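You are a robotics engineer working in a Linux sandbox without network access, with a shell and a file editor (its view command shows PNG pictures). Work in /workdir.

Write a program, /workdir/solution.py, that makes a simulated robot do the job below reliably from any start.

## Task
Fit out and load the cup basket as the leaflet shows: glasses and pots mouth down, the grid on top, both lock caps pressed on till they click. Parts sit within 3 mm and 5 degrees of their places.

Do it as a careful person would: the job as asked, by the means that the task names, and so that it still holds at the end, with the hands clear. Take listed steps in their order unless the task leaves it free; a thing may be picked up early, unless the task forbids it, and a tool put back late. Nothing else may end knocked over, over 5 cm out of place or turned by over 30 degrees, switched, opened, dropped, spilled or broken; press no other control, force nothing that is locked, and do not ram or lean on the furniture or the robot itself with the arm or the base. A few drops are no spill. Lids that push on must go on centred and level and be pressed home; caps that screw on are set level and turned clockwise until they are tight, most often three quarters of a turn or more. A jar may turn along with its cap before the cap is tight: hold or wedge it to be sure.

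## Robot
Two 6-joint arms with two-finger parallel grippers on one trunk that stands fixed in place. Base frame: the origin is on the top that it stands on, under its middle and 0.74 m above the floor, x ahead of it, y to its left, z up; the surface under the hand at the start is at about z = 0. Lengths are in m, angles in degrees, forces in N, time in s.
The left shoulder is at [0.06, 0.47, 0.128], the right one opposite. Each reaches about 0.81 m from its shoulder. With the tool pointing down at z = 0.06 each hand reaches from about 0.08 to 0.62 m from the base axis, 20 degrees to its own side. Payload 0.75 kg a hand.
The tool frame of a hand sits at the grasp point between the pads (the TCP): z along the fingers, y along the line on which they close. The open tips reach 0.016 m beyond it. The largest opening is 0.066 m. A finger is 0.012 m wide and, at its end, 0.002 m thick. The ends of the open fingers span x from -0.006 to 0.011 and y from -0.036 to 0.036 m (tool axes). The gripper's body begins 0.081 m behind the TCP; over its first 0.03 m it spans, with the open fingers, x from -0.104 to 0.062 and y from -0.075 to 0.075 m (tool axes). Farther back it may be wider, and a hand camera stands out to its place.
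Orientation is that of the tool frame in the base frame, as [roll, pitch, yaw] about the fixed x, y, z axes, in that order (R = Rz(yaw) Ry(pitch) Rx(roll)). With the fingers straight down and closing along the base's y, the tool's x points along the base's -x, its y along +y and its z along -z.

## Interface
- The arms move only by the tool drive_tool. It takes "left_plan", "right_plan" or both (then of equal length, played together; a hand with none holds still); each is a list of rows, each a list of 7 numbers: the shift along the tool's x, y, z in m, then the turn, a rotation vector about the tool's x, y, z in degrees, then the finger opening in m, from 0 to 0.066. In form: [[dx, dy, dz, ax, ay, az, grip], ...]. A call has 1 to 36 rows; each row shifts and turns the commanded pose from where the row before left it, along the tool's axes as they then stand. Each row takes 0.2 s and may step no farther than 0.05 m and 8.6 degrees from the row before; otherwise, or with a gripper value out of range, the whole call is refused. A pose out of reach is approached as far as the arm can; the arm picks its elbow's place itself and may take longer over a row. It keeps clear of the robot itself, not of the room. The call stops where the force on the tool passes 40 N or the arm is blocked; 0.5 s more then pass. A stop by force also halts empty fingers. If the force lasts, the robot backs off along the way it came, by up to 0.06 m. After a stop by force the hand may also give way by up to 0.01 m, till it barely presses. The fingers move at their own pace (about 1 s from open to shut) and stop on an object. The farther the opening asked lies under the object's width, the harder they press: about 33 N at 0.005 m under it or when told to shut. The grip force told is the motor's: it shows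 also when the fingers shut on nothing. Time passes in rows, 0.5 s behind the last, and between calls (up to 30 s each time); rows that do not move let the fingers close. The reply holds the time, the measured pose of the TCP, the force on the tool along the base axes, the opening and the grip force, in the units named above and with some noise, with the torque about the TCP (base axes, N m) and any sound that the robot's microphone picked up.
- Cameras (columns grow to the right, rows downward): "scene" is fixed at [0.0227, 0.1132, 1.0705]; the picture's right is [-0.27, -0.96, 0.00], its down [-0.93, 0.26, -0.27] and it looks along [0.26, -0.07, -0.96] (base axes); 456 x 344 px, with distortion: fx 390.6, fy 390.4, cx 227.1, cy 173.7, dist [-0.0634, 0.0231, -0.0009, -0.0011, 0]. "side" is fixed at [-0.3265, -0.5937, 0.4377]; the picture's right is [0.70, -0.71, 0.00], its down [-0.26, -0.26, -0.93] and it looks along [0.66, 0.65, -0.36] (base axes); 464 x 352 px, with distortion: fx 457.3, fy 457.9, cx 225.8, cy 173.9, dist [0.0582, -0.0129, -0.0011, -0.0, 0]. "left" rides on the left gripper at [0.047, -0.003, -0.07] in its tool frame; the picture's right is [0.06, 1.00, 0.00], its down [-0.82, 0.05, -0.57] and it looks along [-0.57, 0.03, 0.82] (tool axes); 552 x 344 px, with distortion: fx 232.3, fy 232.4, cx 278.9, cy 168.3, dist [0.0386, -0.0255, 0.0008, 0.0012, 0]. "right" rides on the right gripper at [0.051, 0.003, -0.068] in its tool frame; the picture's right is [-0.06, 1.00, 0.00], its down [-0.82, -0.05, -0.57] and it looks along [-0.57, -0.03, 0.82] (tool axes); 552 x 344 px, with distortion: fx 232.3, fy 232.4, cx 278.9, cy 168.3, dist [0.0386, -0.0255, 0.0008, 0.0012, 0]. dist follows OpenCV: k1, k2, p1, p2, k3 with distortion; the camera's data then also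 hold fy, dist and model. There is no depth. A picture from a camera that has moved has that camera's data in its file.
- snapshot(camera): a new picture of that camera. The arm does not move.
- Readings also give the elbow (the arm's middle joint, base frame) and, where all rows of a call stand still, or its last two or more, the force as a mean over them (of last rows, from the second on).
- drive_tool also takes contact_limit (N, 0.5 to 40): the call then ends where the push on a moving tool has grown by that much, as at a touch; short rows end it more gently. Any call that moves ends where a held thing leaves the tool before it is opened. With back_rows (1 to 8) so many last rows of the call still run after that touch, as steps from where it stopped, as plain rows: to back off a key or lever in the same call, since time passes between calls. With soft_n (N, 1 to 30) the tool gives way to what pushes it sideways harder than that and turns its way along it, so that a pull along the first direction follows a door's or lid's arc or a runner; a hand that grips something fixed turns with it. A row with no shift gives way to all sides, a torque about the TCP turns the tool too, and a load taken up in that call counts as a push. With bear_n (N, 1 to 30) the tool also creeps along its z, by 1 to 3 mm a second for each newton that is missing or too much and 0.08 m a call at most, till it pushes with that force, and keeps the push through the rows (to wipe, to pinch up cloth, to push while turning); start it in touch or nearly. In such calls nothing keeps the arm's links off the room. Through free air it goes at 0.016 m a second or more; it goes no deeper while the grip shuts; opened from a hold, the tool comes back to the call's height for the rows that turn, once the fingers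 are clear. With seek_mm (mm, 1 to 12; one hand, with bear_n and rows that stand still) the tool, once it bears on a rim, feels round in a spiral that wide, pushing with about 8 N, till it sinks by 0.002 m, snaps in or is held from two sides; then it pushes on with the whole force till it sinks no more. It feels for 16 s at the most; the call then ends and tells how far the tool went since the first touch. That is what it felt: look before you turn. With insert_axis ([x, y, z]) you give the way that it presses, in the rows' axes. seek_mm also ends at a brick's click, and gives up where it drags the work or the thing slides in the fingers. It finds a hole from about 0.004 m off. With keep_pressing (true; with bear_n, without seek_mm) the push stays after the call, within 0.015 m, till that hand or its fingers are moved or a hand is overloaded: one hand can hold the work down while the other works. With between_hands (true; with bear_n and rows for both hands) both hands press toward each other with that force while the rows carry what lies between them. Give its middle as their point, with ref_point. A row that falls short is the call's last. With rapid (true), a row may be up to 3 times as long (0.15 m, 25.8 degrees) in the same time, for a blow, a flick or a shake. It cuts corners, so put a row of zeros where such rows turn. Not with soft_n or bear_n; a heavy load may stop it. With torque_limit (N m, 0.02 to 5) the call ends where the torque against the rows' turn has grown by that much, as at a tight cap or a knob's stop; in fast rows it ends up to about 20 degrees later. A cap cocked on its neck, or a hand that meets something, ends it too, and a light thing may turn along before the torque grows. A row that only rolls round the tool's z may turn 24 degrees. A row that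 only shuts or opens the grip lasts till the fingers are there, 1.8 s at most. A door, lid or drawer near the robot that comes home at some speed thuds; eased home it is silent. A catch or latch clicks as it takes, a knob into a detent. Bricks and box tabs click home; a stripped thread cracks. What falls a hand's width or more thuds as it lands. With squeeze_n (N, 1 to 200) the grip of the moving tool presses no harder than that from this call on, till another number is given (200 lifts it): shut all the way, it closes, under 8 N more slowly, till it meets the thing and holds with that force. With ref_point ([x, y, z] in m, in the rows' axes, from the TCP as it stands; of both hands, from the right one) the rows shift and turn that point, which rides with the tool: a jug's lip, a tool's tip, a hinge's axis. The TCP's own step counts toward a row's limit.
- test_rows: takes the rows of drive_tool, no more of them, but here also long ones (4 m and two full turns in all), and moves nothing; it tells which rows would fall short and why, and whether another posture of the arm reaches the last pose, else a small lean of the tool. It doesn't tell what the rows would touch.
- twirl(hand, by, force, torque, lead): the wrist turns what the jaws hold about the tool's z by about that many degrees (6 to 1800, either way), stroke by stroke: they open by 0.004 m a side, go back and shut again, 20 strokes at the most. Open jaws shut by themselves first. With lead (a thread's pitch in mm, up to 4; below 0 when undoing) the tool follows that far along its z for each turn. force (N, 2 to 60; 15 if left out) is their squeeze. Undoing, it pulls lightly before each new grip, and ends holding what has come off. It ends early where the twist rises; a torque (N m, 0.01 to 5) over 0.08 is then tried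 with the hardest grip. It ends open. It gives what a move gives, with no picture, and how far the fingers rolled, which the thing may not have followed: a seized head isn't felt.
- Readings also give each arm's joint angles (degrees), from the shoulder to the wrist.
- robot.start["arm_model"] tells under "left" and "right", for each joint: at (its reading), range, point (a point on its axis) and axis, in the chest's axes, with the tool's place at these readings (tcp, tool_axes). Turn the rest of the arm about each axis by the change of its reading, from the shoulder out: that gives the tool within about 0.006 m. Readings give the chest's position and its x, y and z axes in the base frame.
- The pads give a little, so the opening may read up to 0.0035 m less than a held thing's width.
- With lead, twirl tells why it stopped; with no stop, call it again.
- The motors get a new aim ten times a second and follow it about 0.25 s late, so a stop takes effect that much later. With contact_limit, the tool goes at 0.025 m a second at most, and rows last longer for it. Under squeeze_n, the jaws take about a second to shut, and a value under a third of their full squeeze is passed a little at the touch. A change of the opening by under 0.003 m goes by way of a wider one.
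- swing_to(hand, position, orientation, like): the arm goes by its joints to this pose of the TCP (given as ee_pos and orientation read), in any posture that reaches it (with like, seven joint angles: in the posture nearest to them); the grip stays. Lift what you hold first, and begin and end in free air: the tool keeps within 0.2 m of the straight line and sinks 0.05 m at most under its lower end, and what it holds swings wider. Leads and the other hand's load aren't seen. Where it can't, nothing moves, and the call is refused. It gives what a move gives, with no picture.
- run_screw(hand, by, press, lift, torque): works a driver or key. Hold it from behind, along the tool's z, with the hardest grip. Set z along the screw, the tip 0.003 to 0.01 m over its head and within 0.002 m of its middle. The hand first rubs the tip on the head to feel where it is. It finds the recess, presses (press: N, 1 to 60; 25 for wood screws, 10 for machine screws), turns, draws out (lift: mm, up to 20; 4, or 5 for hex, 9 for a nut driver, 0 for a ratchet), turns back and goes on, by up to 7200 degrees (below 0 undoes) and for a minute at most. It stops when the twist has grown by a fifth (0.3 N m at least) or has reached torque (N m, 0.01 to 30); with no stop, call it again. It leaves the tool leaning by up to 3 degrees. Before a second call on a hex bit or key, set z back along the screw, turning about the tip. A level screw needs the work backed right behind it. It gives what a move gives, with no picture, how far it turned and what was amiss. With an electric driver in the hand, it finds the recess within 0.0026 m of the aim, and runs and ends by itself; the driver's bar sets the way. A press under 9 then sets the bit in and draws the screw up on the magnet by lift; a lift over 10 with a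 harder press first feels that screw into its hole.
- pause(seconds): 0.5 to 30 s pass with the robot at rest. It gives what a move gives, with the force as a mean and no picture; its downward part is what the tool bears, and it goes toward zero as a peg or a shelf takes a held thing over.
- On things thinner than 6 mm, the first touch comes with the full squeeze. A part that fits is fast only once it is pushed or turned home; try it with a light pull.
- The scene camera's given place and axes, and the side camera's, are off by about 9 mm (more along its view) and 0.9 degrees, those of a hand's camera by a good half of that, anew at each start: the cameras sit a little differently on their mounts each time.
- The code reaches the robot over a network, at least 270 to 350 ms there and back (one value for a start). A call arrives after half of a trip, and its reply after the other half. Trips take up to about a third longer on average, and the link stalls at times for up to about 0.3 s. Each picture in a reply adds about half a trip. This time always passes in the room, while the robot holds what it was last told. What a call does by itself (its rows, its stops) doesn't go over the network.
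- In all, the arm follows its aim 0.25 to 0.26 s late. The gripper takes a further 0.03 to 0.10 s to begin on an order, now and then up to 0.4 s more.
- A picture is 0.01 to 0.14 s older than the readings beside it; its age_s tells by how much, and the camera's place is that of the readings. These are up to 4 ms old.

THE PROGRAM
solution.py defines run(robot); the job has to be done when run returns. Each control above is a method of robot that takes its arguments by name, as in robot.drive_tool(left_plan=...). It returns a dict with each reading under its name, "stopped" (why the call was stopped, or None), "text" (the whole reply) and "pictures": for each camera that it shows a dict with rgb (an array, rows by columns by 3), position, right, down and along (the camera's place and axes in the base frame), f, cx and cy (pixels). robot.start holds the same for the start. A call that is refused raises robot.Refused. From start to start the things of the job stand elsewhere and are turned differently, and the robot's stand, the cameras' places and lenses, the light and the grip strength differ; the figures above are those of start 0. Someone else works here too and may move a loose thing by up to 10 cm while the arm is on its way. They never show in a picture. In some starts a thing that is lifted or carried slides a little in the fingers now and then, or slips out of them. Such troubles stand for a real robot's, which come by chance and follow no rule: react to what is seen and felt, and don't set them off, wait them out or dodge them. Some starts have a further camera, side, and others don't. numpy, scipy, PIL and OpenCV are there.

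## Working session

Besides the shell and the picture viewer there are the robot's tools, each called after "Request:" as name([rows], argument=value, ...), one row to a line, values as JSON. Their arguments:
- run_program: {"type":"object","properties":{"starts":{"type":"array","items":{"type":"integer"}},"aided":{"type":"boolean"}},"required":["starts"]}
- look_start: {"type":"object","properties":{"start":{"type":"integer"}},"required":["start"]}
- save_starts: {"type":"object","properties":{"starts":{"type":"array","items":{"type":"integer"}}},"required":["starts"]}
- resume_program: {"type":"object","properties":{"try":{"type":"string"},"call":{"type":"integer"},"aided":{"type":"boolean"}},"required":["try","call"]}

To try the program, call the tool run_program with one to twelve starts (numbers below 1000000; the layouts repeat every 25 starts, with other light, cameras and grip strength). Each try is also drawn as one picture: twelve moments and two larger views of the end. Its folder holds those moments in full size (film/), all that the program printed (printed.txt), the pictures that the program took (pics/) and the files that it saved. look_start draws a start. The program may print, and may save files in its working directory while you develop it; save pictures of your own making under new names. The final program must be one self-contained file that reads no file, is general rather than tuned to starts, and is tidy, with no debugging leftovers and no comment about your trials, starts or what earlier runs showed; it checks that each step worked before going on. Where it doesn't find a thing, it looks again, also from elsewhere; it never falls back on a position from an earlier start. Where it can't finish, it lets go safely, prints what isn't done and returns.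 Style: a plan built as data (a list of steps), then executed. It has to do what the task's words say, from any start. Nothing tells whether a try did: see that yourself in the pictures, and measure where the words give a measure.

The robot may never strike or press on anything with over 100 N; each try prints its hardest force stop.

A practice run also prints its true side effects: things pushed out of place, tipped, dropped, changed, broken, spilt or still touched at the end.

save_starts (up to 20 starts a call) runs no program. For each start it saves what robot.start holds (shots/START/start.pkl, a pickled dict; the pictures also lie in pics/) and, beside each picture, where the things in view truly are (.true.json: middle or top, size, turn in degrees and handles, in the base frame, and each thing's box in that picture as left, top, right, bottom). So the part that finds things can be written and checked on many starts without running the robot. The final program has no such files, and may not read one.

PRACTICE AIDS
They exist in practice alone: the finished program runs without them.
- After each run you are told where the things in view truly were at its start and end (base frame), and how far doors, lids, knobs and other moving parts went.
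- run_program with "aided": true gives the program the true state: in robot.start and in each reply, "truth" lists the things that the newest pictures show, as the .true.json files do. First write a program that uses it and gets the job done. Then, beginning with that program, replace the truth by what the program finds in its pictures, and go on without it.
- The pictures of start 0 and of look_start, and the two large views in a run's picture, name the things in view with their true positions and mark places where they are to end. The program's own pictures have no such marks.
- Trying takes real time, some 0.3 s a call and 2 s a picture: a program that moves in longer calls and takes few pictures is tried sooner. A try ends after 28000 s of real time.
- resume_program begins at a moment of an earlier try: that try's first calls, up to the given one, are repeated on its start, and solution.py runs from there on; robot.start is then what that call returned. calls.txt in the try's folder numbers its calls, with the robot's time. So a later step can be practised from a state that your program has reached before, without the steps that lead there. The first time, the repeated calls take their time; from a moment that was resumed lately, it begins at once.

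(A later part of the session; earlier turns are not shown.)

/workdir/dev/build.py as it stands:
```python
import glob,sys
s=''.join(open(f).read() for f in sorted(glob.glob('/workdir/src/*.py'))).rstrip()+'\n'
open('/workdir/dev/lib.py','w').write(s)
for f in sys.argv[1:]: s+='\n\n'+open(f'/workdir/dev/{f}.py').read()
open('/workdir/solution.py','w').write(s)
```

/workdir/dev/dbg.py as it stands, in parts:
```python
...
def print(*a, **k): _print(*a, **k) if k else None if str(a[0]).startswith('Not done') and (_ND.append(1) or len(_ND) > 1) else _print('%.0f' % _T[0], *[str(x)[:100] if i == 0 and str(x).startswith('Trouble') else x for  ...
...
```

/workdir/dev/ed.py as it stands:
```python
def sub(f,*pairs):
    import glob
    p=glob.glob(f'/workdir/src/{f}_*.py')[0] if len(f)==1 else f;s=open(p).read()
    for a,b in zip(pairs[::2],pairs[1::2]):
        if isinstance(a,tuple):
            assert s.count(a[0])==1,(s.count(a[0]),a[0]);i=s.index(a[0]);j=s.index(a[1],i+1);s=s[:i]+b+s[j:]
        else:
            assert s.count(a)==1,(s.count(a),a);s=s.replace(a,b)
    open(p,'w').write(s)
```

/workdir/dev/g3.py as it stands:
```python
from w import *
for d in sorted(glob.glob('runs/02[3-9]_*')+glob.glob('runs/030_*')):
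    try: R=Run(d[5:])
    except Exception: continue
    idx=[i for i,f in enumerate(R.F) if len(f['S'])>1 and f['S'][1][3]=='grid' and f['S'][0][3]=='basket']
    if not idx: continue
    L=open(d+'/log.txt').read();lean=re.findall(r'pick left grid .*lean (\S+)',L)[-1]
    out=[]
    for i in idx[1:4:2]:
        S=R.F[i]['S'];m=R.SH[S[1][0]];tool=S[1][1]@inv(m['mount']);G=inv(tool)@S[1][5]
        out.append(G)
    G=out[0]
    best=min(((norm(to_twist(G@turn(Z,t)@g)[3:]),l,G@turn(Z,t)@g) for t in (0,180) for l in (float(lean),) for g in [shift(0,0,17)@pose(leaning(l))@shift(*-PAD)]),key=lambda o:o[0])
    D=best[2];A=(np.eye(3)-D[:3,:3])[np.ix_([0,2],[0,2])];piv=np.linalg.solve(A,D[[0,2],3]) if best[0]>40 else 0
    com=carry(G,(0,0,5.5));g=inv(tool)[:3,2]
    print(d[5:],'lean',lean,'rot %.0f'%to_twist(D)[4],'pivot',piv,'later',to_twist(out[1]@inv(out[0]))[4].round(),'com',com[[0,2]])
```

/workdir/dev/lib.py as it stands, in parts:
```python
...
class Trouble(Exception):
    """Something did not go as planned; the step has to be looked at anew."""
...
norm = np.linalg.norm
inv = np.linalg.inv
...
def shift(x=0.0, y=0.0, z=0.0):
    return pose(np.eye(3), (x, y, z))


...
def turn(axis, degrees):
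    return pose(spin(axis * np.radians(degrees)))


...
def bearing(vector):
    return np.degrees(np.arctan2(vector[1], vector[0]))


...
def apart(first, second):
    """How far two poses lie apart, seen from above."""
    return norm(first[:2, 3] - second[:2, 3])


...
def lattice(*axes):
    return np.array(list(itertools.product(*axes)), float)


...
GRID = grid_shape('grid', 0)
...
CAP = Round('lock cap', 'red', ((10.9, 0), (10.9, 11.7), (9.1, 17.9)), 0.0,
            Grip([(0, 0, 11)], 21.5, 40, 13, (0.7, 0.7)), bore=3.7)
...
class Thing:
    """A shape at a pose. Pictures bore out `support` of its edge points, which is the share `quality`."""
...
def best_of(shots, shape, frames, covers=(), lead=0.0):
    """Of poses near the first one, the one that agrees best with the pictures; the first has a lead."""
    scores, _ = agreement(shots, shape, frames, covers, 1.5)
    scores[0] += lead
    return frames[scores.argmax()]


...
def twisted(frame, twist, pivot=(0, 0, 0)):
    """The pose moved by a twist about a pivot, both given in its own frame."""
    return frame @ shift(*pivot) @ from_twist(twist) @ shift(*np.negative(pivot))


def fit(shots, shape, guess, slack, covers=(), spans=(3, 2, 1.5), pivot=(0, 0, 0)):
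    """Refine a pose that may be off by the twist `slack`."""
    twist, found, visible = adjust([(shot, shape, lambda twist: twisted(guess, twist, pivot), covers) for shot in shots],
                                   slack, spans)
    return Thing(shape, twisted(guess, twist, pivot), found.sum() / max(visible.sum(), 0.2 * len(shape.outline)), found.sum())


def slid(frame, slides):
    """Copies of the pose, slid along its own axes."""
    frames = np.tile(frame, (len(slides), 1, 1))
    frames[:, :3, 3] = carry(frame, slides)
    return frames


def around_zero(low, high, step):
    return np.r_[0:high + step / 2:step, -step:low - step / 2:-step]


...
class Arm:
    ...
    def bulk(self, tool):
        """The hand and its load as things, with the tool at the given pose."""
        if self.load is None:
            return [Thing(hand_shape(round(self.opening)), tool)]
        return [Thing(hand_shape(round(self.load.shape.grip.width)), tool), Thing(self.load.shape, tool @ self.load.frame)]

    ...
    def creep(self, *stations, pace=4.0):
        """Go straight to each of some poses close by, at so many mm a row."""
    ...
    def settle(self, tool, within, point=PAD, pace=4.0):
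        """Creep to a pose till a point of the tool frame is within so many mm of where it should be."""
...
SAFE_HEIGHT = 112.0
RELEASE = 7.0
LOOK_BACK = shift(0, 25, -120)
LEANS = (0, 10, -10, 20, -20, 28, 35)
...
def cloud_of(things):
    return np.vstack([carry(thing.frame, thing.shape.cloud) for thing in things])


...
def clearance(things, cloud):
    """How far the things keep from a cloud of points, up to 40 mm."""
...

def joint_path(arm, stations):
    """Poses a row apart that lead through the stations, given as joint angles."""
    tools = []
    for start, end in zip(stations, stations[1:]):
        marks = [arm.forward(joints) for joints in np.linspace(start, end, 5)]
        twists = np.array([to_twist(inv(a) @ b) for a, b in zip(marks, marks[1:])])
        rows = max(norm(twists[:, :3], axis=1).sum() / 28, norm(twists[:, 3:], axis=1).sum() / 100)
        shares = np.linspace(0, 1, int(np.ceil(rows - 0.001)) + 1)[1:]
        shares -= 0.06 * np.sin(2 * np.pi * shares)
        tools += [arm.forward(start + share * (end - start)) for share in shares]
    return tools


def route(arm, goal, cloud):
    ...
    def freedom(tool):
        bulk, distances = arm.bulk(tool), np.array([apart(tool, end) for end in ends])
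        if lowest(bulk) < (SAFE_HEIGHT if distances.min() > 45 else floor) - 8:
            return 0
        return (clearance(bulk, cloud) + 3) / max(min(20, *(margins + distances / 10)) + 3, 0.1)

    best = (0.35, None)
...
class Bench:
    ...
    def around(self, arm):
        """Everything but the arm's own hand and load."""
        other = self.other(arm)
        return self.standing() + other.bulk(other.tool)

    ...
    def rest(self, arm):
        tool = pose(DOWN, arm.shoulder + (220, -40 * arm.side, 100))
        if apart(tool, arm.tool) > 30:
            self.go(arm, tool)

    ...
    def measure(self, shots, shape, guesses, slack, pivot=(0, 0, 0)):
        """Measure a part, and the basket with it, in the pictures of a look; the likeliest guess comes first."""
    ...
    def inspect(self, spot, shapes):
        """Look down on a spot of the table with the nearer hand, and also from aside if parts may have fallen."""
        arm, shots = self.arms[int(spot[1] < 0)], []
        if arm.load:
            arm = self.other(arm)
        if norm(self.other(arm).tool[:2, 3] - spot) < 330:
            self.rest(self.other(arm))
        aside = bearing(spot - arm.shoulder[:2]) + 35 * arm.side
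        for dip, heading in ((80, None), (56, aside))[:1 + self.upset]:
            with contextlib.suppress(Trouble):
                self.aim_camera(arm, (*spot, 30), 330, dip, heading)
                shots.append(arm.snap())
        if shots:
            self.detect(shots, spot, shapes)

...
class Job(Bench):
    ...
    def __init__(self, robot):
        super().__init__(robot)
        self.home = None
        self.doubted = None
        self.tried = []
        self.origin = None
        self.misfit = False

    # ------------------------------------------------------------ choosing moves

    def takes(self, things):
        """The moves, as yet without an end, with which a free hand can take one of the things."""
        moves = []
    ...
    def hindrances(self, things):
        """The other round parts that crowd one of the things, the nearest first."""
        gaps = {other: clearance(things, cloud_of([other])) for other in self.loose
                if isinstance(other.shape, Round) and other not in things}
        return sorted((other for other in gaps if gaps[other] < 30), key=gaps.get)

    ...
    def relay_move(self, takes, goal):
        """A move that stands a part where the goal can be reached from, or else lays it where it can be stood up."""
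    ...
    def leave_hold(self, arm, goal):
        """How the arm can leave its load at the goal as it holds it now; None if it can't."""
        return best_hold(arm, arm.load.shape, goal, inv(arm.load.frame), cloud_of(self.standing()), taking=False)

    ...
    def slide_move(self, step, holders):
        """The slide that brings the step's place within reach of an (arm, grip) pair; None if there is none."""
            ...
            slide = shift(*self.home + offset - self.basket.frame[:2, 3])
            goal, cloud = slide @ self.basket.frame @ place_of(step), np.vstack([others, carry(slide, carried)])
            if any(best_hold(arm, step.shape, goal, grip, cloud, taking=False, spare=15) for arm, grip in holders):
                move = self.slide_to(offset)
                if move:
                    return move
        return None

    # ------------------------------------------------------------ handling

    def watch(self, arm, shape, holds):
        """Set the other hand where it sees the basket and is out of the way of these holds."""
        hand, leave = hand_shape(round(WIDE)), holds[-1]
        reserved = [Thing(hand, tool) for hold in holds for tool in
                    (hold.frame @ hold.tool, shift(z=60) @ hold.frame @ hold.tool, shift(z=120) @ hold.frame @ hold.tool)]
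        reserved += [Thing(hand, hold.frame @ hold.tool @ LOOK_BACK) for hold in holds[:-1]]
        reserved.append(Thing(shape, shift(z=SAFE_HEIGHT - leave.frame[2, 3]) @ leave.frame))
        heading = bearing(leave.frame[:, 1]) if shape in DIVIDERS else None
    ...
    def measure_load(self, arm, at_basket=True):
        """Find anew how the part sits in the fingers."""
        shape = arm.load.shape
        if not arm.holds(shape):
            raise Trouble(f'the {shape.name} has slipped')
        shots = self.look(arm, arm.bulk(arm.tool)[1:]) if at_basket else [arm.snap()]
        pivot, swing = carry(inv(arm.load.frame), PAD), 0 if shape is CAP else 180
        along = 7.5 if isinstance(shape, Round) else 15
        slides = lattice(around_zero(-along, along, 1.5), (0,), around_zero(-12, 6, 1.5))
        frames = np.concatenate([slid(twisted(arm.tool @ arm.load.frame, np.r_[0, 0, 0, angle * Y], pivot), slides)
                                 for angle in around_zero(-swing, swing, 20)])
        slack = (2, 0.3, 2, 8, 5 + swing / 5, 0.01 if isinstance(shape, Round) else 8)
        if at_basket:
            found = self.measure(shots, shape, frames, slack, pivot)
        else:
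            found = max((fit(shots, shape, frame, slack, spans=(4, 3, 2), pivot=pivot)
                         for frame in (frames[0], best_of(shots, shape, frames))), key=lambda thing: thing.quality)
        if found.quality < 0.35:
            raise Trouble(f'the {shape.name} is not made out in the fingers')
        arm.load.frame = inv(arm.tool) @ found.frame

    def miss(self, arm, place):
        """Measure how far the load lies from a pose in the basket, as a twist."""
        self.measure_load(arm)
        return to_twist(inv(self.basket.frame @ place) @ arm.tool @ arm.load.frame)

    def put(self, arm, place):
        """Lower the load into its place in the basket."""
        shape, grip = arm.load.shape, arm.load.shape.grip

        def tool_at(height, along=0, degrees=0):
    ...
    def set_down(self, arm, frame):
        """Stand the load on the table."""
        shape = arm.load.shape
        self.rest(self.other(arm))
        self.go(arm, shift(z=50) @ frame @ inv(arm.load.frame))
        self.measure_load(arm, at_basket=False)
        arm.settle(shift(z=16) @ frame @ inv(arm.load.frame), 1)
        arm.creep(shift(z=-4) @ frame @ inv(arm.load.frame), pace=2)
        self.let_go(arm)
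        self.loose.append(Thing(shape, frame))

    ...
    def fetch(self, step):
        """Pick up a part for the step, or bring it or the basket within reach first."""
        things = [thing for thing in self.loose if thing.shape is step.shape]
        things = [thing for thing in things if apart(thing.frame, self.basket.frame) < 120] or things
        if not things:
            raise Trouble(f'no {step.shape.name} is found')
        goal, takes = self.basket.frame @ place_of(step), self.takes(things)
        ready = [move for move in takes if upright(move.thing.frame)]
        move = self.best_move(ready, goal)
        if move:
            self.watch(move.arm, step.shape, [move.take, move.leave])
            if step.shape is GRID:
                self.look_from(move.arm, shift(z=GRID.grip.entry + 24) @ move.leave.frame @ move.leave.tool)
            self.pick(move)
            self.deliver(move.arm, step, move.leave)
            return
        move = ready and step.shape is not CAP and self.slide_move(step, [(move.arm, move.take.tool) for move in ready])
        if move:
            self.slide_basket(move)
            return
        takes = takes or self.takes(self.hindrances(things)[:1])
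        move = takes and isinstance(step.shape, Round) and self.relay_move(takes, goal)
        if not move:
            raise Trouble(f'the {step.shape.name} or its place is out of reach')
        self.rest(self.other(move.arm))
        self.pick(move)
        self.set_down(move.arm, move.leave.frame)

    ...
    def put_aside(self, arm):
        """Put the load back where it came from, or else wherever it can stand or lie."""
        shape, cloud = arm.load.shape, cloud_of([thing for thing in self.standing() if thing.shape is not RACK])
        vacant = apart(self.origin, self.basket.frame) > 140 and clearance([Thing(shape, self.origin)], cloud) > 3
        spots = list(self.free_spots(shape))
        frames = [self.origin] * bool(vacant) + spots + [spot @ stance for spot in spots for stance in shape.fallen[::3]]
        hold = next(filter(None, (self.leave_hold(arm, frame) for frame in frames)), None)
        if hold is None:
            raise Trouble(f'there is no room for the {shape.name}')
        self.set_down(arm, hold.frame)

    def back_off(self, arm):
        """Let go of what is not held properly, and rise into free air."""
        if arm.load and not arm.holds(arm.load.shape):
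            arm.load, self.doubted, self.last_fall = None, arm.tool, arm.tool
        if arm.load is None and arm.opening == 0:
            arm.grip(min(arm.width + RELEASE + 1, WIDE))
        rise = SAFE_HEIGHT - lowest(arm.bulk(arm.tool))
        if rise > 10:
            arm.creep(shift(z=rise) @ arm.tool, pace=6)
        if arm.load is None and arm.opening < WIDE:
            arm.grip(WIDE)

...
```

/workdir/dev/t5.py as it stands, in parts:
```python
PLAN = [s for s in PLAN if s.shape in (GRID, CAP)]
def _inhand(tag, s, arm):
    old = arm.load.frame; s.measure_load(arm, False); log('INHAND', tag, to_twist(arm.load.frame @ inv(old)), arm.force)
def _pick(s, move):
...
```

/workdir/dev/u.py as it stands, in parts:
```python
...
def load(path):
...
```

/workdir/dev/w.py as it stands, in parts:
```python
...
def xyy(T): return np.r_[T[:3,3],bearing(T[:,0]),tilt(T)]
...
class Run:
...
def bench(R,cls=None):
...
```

```bash
cd /workdir; cat > dev/tmp.py <<'E'
from w import *
rows={};G={}
for d in sorted(glob.glob('runs/02[0-9]_*')+glob.glob('runs/03*_*')):
    try: R=Run(d[5:]);J=bench(R)
    except Exception as e: continue
    lay=int(d.split('start')[1])%25
    r=sorted((round(min(norm(t.frame[:2,3]-(60,y)) for y in (470,-470))),t.shape.name) for t in J.map if isinstance(t.shape,Round))
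    g=[t for t in J.map if t.shape is GRID]
    if not g: continue
    rg=norm(cloud_of(g)[:,:2]-(60,470),axis=1).min()
    from scipy.spatial.distance import cdist
    rows[lay]=(d[5:],r[:2],'grid r %.0f'%rg,'gap to basket %.0f'%cdist(cloud_of(g)[:,:2],cloud_of([J.basket])[:,:2]).min(),xyy(J.basket.frame)[[0,1,3]].round())
for k in sorted(rows): print(k,*rows[k])
E
./py dev/tmp.py; grep -v "fit#\|creep" runs/031_start65/log.txt | awk '$1>=275' | grep "SLIDE\|STEP\|CHECK\|pick\|CAL" | head; grep CAL runs/031_start65/log.txt;  grep -B12 "TROUBLE the lock cap is not where" runs/031_start37/log.txt | cut -c1-150
```

```text
0 031_start50 [(179, 'cream pot'), (242, 'sauce pot')] grid r 89 gap to basket 58 [ 295.   60. -106.]
1 023_start1 [(223, 'cream pot'), (314, 'sauce pot')] grid r 99 gap to basket 92 [350. -43. -96.]
2 030_start27 [(157, 'cream pot'), (255, 'sauce pot')] grid r 144 gap to basket 111 [413. -61. -92.]
3 030_start28 [(254, 'cream pot'), (316, 'lock cap')] grid r 125 gap to basket 48 [362.  55.   5.]
4 031_start54 [(250, 'cream pot'), (308, 'lock cap')] grid r 83 gap to basket 68 [365.  62. -78.]
5 031_start55 [(201, 'cream pot'), (292, 'shot glass')] grid r 74 gap to basket 58 [302.  21. -92.]
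6 031_start31 [(234, 'cream pot'), (246, 'sauce pot')] grid r 95 gap to basket 68 [341.  24. -96.]
7 031_start32 [(183, 'cream pot'), (264, 'lock cap')] grid r 119 gap to basket 37 [375.  18. -90.]
8 024_start8 [(260, 'cream pot'), (319, 'sauce pot')] grid r 131 gap to basket 62 [370.  65. -77.]
9 024_start9 [(274, 'lock cap'), (287, 'cream pot')] grid r 128 gap to basket 37 [368.  41. -96.]
10 027_start60 [(230, 'cream pot'), (246, 'lock cap')] grid r 109 gap to basket 96 [383.  20. -86.]
11 023_start11 [(233, 'cream pot'), (257, 'sauce pot')] grid r 146 gap to basket 123 [389. -56. -93.]
12 031_start37 [(162, 'cream pot'), (256, 'sauce pot')] grid r 184 gap to basket 99 [371. -44. -90.]
13 031_start63 [(250, 'cream pot'), (302, 'lock cap')] grid r 113 gap to basket 87 [327.  42.  14.]
14 024_start14 [(183, 'cream pot'), (277, 'sauce pot')] grid r 163 gap to basket 61 [317. -11. -85.]
15 031_start65 [(241, 'sauce pot'), (270, 'cream pot')] grid r 79 gap to basket 97 [235. -16. -86.]
16 025_start41 [(238, 'cream pot'), (349, 'lock cap')] grid r 76 gap to basket 59 [359.  57.   8.]
17 024_start17 [(247, 'cream pot'), (342, 'shot glass')] grid r 175 gap to basket 57 [365.  35. -89.]
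 282 STEP grid (0, 0, 73.5, 0) cpu 25
 307   CHECK grid [ 0.4 -0.7  0.6 -2.7  8.5 -1.9] True
 307 STEP lock cap (-113.0, 0, 79.5, 0) cpu 26
 314   pick left lock cap [132.7 130.6  -1.8 -75.    0.2] lean 10 at [ 0.  0. 11.] cost 16.4
 363   CHECK lock cap [-0.6 -0.1  0.9  0.2  3.3  3.2] True
 363 STEP lock cap (113.0, 0, 79.5, 0) cpu 28
 369 STEP lock cap (113.0, 0, 79.5, 0) cpu 28
 371 STEP lock cap (113.0, 0, 79.5, 0) cpu 28
 373 STEP lock cap (113.0, 0, 79.5, 0) cpu 29
 375 STEP lock cap (113.0, 0, 79.5, 0) cpu 29
  82 CAL [array([ -2.,  -4.,  -7.,   6., -14.,  42.]), array([ 12.,  -5.,  -3., -26., -20.,  52.])] [235.2 -15.6   2.1 -85.9   0. ] leaflet [505.2 -52.    0.    0.   30. ] [39. 12.]
 273 STEP lock cap (-113.0, 0, 79.5, 0) cpu 26
 273    go left [280.  432.2 228. ] [-10. 104. 104.   0.  91. -10.]
 279    go right [ 329.1 -157.7  243.4] [ 45.  85.  87.  11.  63. -24.]
 281   pick left lock cap [157.1   8.   -1.6 -75.    0.2] lean 0 at [ 0.  0. 11.] cost 13.8
 281    go left [182.   12.  139.4] [-75.  54.  62.  -0.  83.  -0.]
 286     fit#253 grasp lock cap[77] 60/60 [ 0.5 -0.6 -1.8  2.6  0.2  0. ]
 286     presence lock cap 0.88
 289      creep left [-0.9 -0.7 -0.7 -2.1 -7.   4.2] F [-0.8  0.1  1.4] trim [-0.  0. -0. -0. -0. -0.]
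 289    settle left [-0.9 -0.7 -0.7 -2.1 -7.   4.2] F [-0.8  0.1  1.4]
 289     fit#254 grasp lock cap[77] 60/60 lock cap[78] 0/60 [ 0.1 -0.1 -0.7  3.3  0.9 -0. ]
 289     fit#255 grasp lock cap[78] 0/60 [0. 0. 0. 0. 0. 0.]
 289     presence lock cap -0.00
 289 TROUBLE the lock cap is not where it was
```

```bash
cd /workdir && cat > dev/tmp.py <<'E'
from ed import sub
sub('e','RELEASE = 7.0\n','SHOULDER_ROOM = 125.0\nRELEASE = 7.0\n',
'def joint_path(','''def fouls_shoulder(arm, things, spare=0.0):
    """Whether one of the things would catch on the arm's own shoulder when it is raised."""
    return any(norm(cloud_of([thing])[:, :2] - arm.shoulder[:2], axis=1).min() < SHOULDER_ROOM + spare for thing in things)


def sidestep(arm, cloud):
    """The level shift that takes the load out from under the shoulder and keeps clearest of the cloud."""
    def merit(slide):
        return min(clearance(arm.bulk(shift(z=25) @ slide @ arm.tool), cloud), 20) - norm(slide[:2, 3]) / 5

    slides = [shift(*offset) for offset in lattice(range(-90, 91, 10), range(-90, 91, 10))]
    return max((slide for slide in slides if not fouls_shoulder(arm, arm.bulk(slide @ arm.tool)[1:], 8)), key=merit)


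def joint_path(''',
"""        return (clearance(bulk, cloud) + 3) / max(min(20, *(margins + distances / 10)) + 3, 0.1)
""","""        share = (clearance(bulk, cloud) + 3) / max(min(20, *(margins + distances / 10)) + 3, 0.1)
        return min(share, 0.5) if fouls_shoulder(arm, bulk[1:]) else share
""")
sub('f',"(220, -40 * arm.side, 100))","(270 if arm.load else 220, -40 * arm.side, 100))")
sub('g',"""        self.doubted = None

    def slide_basket""",'''        self.doubted = None
        self.clear_shoulder(move.arm)

    def clear_shoulder(self, arm):
        if fouls_shoulder(arm, arm.bulk(arm.tool)[1:], 4):
            slide = sidestep(arm, cloud_of(self.around(arm)))
            arm.creep(shift(z=20) @ arm.tool, shift(z=25) @ slide @ arm.tool, pace=8)

    def slide_basket''',
"""        rise = SAFE_HEIGHT""","""        self.clear_shoulder(arm)
        rise = SAFE_HEIGHT""",
"""        hold = next(filter(None, (self.leave_hold(arm, frame) for frame in frames)), None)
""","""        holds = (self.leave_hold(arm, frame) for frame in frames if not fouls_shoulder(arm, [Thing(shape, frame)]))
        hold = next(filter(None, holds), None)
""",
"0 if shape is CAP else 180","0 if shape is CAP else 180")
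E
./py dev/tmp.py; echo "PLAN = [s for s in PLAN if s.shape in (GRID, CAP)]" > dev/t5.py; python3 dev/build.py dbg t5; cat > dev/tmp.py <<'E'
from w import *
R=Run('031_start65');J=bench(R);print([(t.shape.name,t.frame[:2,3]) for t in J.map])
E
./py dev/tmp.py; ls runs/031_start65/film | tail -1
```

```text
[('long divider', array([454., 308.])), ('long divider', array([428., 322.])), ('grid', array([124., 298.])), ('cream pot', array([ 346., -276.])), ('cross divider', array([510., 283.])), ('cream pot', array([ 395., -175.])), ('cross divider', array([482., 296.])), ('lock cap', array([109.,   4.])), ('sauce pot', array([ 319., -210.])), ('sauce pot', array([ 390., -369.])), ('shot glass', array([ 411., -256.])), ('shot glass', array([ 316., -345.])), ('sauce pot', array([ 235., -305.])), ('cream pot', array([ 159., -219.])), ('lock cap', array([133., 131.])), ('shot glass', array([ 243., -175.]))]
11_387s.png
```

View /workdir/runs/031_start65/film.png

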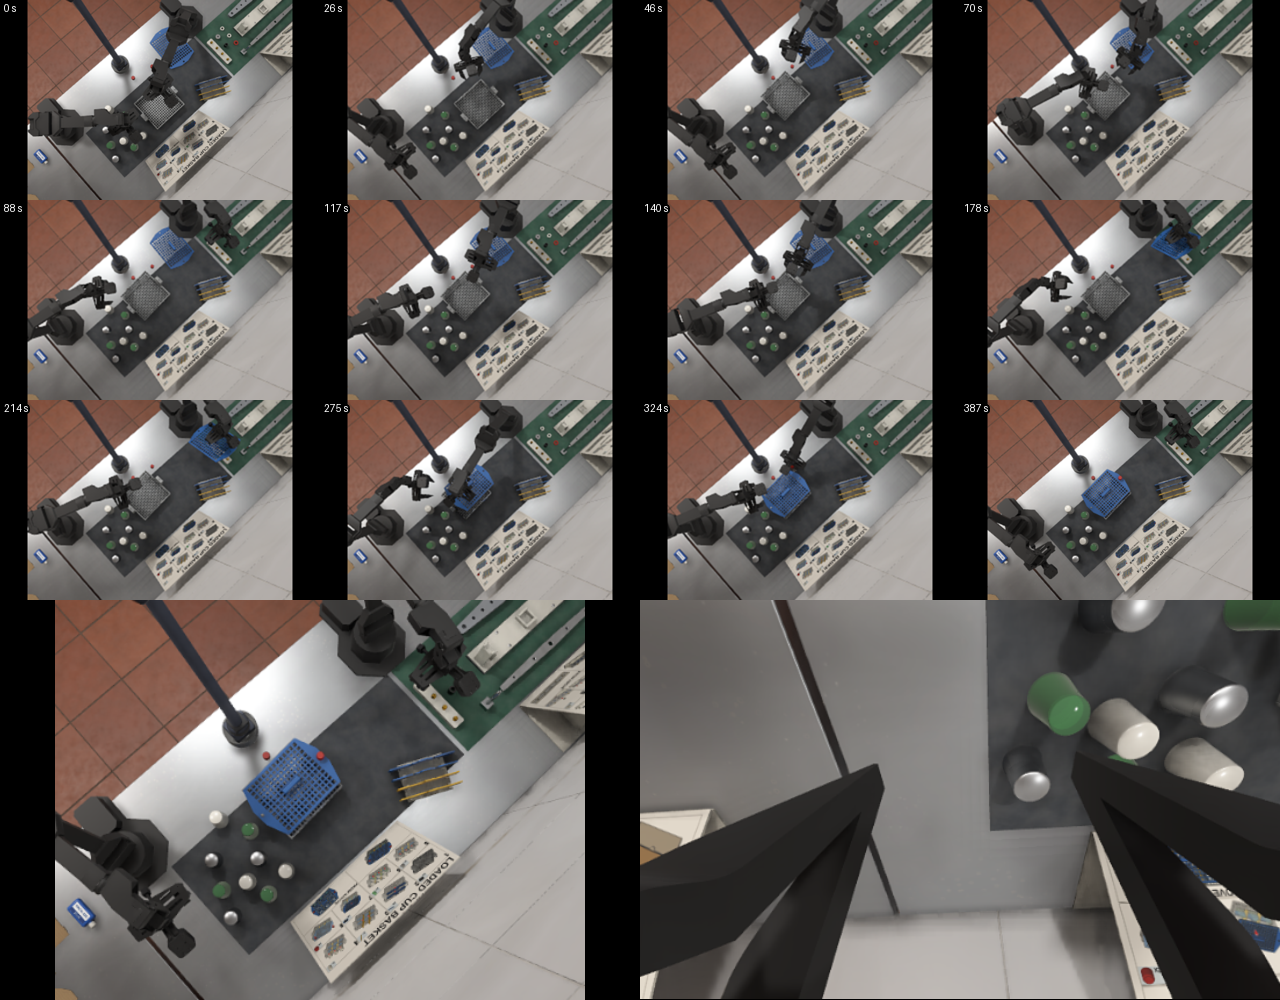

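```bash
cd /workdir && cat > dev/tmp.py <<'E'
from ed import sub
sub('g',("        frames = np.concatenate([slid(twisted(","    def miss("),
'''        slack = (2, 0.3, 2, 8, 5 + swing / 5, 0.01 if isinstance(shape, Round) else 8)

        def found_near(swung):
            frames = np.concatenate([slid(twisted(arm.tool @ arm.load.frame, np.r_[0, 0, 0, angle * Y], pivot), slides)
                                     for angle in swung + around_zero(-swing, swing, 20)])
            if at_basket:
                return self.measure(shots, shape, frames, slack, pivot)
            return max((fit(shots, shape, frame, slack, spans=(4, 3, 2), pivot=pivot)
                        for frame in (frames[0], best_of(shots, shape, frames))), key=lambda thing: thing.quality)

        found = found_near(0)
        if found.quality < 0.45:
            swung = max((found_near(share * swing) for share in (-3.5, -1.8, 1.8, 3.5)), key=lambda thing: thing.quality)
            found = swung if swung.quality > 0.6 else found
        if found.quality < 0.35:
            raise Trouble(f'the {shape.name} is not made out in the fingers')
        arm.load.frame = inv(arm.tool) @ found.frame

''',
"""        self.measure_load(arm, at_basket=False)
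        arm.settle(shift(z=16) @ frame @ inv(arm.load.frame), 1)
""","""        with contextlib.suppress(Trouble):
            self.measure_load(arm, at_basket=False)
            arm.settle(shift(z=16) @ frame @ inv(arm.load.frame), 1)
""",
"""    # ------------------------------------------------------------ handling
""",'''    def make_way(self, things):
        """A slide of the basket away from one of the things, which it hems in; None if there is none."""
        bearings = [bearing((self.basket.frame - thing.frame)[:, 3]) + degrees for degrees in (0, 30, -30, 60, -60)
                    for thing in things if 110 < apart(thing.frame, self.basket.frame) < 190 + thing.shape.radius]
        offsets = [self.basket.frame[:2, 3] - self.home + 40 * turn(Z, degrees)[:2, 0] for degrees in bearings]
        return next(filter(None, map(self.slide_to, offsets)), None)

    # ------------------------------------------------------------ handling
''',
"""        move = ready and step.shape is not CAP and self.slide_move(step, [(move.arm, move.take.tool) for move in ready])
        if move:
            self.slide_basket(move)
            return
        takes = takes or self.takes(self.hindrances(things)[:1])
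        move = takes and isinstance(step.shape, Round) and self.relay_move(takes, goal)
""","""        move = ready and step.shape is not CAP and self.slide_move(step, [(move.arm, move.take.tool) for move in ready])
        takes = takes or self.takes(self.hindrances(things)[:1])
        move = move if takes else self.make_way(things)
        if move:
            self.slide_basket(move)
            return
        move = takes and isinstance(takes[0].thing.shape, Round) and self.relay_move(takes, goal)
""")
E
./py dev/tmp.py; python3 dev/build.py dbg t5
```

```text
(no output)
```

Request:
run_program(starts=[31,50,63,65,54,55,66,51], aided=true)

```text
start 31: the program ran to its end; ended at 314 s after 179 calls; force stops 0; side effects: none; picture: runs/032_start31/film.png
truly, at the start (base frame, m): 
truly, at the end (base frame, m): 
314 end t=314 cpu=38 shots=69

start 50: the program ran to its end; ended at 293 s after 175 calls; force stops 0; side effects: none; picture: runs/032_start50/film.png
truly, at the start (base frame, m): 
truly, at the end (base frame, m): 
293 end t=293 cpu=35 shots=71

start 63: the program ran to its end; ended at 364 s after 208 calls; force stops 0; side effects: none; picture: runs/032_start63/film.png
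truly, at the start (base frame, m): 
truly, at the end (base frame, m): 
364 end t=364 cpu=31 shots=79

start 65: the program ran to its end; ended at 316 s after 186 calls; force stops 0; side effects: none; picture: runs/032_start65/film.png
truly, at the start (base frame, m): 
truly, at the end (base frame, m): 
316 end t=316 cpu=27 shots=78

start 54: the program ran to its end; ended at 265 s after 164 calls; force stops 0; side effects: none; picture: runs/032_start54/film.png
truly, at the start (base frame, m): 
truly, at the end (base frame, m): 
265 end t=265 cpu=14 shots=64

start 55: the program ran to its end; ended at 268 s after 160 calls; force stops 0; side effects: none; picture: runs/032_start55/film.png
truly, at the start (base frame, m): 
truly, at the end (base frame, m): 
268 end t=268 cpu=25 shots=65

start 66: the program ran to its end; ended at 323 s after 171 calls; force stops 0; side effects: none; picture: runs/032_start66/film.png
truly, at the start (base frame, m): 
truly, at the end (base frame, m): 
237 Trouble: the lock cap is not where it was.
322 end t=322 cpu=35 shots=68

start 51: the program ran to its end; ended at 342 s after 192 calls; force stops 0; side effects: none; picture: runs/032_start51/film.png
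truly, at the start (base frame, m): 
truly, at the end (base frame, m): 
342 end t=342 cpu=36 shots=73
```

```bash
cd /workdir; ./py dev/g3.py | grep ^032; for d in runs/032_*; do echo == $d; sed -n '/STEP grid/,/CHECK grid/p' $d/log.txt | grep "miss\|CHECK\|look_from\|SLIDE" | cut -c1-100;  done; grep -B8 "TROUBLE the lock cap is not where" runs/032_start66/log.txt | cut -c1-150 | grep -v creep;  grep "pick.*cap" runs/032_start66/log.txt
```

```text
== runs/032_start31
 141     fit#126 look_from basket[34] 919/932 [ 0.   0.1  0.9  1.5 -1.2 -0.7]
 176   miss [ 0.3  0.7 22.9  3.9  1.5  4.5] F [ 3.7 -6.7 -2.1] pad [ 0.2 -0.  17. ] w 13.5
 178   miss [-0.1 -0.1 21.9  1.8  2.4  4.1] F [  4.9 -10.1   0.1] pad [ 0.2 -0.  17. ] w 13.5
 181   miss [ 1.2 -0.2 12.4  3.3 -1.9  0. ] F [ 3.9 -9.3  0.2] pad [ 0.2 -0.  17. ] w 13.5
 190   CHECK grid [-0.8 -0.7  0.3 -1.  -5.3  0.4] True
== runs/032_start50
 125     fit#128 look_from basket[34] 943/958 [ 0.3 -0.3 -0.3  1.5 -0.7  2.3]
 152   miss [ 1.   0.2 22.8 -1.3  1.4  0.2] F [0.7 0.2 0.6] pad [ 1.1  0.  19.3] w 13.5
 155   miss [ 0.9  0.1 22.3 -2.6  1.4 -0.1] F [ 3.2 -6.3 -1. ] pad [ 1.1  0.  19.3] w 13.5
 158   miss [ 1.   0.1 10.4  1.7 -4.3 -2.9] F [ 1.5 -2.8  0.2] pad [ 1.1  0.  19.3] w 13.5
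 166   CHECK grid [ 0.8  0.4  0.3 -0.9 -5.9 -4.1] True
== runs/032_start51
 143     fit#165 look_from basket[38] 1197/1217 [-0.7 -0.3  0.1 -5.4 -3.5 -7.5]
 184   miss [ 0.1 -0.1 22.8 -0.8 -2.  -2.7] F [ 1.3 -1.9 -1.8] pad [ 0.1  0.  17.3] w 13.3
 187   miss [ 0.4 -0.   9.7 -3.7 -2.7 -4. ] F [ 1.7 -1.9  0.9] pad [ 0.1  0.  17.3] w 13.3
 195   CHECK grid [-0.4 -0.6  0.5 -1.6  3.7  2.3] True
== runs/032_start54
 110     fit#108 look_from basket[34] 883/895 [ 0.7 -0.1 -0.3  8.4  3.2 -0.2]
 140   miss [ 0.8 -0.  23.9 -0.2 -4.3 -2.3] F [ 0.1 -1.2 -3.9] pad [ 1.1  0.  16.8] w 13.4
 143   miss [ 0.2 -0.7 11.8 -4.  -1.3 -1.5] F [ 0.1 -1.8 -0.3] pad [ 1.1  0.1 16.8] w 13.4
 152   CHECK grid [-0.3  0.9  0.2  2.1 -5.3 -1.2] True
== runs/032_start55
 121     fit#126 look_from basket[35] 908/924 [ 0.1  0.4 -0.2  1.9  1.3 -1.1]
 151   miss [ 0.7  0.2 22.9  2.  -4.4 -1.8] F [-0.6  0.3  0. ] pad [ 0.3 -0.  18.9] w 13.3
 154   miss [ 0.2  0.3 10.2  1.   1.3  4.6] F [ 0.9 -0.7  0.5] pad [ 0.2 -0.  18.8] w 13.3
 162   CHECK grid [ 0.2  0.4  0.2  0.3 -5.5  2.9] True
== runs/032_start63
 160     fit#165 look_from basket[44] 920/936 [-0.3 -0.4  0.5  2.2  1.6 -0.7]
 190   miss [ 0.2  0.4 23.5  1.   1.3  0.6] F [ 0.5 -0.6  1. ] pad [-0.5  0.  16.6] w 13.6
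 193   miss [ 0.8 -0.5 10.1 -4.4 -1.   0.6] F [-0.3 -1.3  0.2] pad [-0.5 -0.  16.6] w 13.4
 202   CHECK grid [ 0.1  0.8  0.4  2.1 -4.2  1.2] True
== runs/032_start65
 152     fit#146 look_from basket[42] 932/951 [ 0.1  0.5  0.3  0.3  1.5 -0.5]
 185   miss [-0.1 -0.6 22.2  0.5  0.1  1.3] F [-0.4  0.4 -3.9] pad [ 0.2 -0.  19.3] w 13.4
 188   miss [ 0.8  0.5 13.6  4.  -3.7 -0.9] F [ 4.1 -7.   0.7] pad [ 0.2 -0.  19.3] w 13.4
 197   CHECK grid [-0.3 -0.4  0.4  0.3 -5.3 -2.4] True
== runs/032_start66
 126     fit#135 look_from basket[34] 977/997 [-0.3 -0.4  0.2  4.1 -0.4 -1.4]
 157   miss [-0.2 -0.1 24.3  0.8 -2.7 -0.5] F [-1.7  1.6 -3.4] pad [-0.4  0.  16.8] w 13.5
 160   miss [-0.7 -0.6 12.4  2.3  0.7 -2.9] F [-0.1 -1.5  0.7] pad [-0.4  0.  16.8] w 13.5
 170   CHECK grid [ 0.8  0.7  0.2  4.2 -3.1 -0.4] True
 229    go left [131.9  97.3 139. ] [-77.  78.  96.  -5.  64.  30.]
 234     fit#176 grasp lock cap[54] 56/60 [ 0.6  0.1 -2.2  2.7 -1.6 -0. ]
 234     presence lock cap 0.85
 237    settle left [-0.3  0.  -0.3 -4.  -0.6 -4.6] F [-0.2 -0.6  2. ]
 237     fit#177 grasp lock cap[54] 56/60 lock cap[55] 0/60 [-0.6  0.8 -0.9  3.6 -0.8 -0. ]
 237     fit#178 grasp lock cap[55] 0/60 [0. 0. 0. 0. 0. 0.]
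 237     presence lock cap -0.02
 237 TROUBLE the lock cap is not where it was
 179   pick right lock cap [ 122.5 -128.9   -1.3   75.     0.1] lean 0 at [ 0.  0. 11.] cost 14.9
 229   pick left lock cap [ 102.7   85.    -0.6 -105.     0.1] lean 10 at [ 0.  0. 11.] cost 17.7
 262   pick left lock cap [117.4  37.2  -1.  -45.    0.1] lean 10 at [ 0.  0. 11.] cost 18.7
```

```bash
cd /workdir; cp -r src dev/src_v5; python3 dev/build.py dbg
```

```text
(no output)
```

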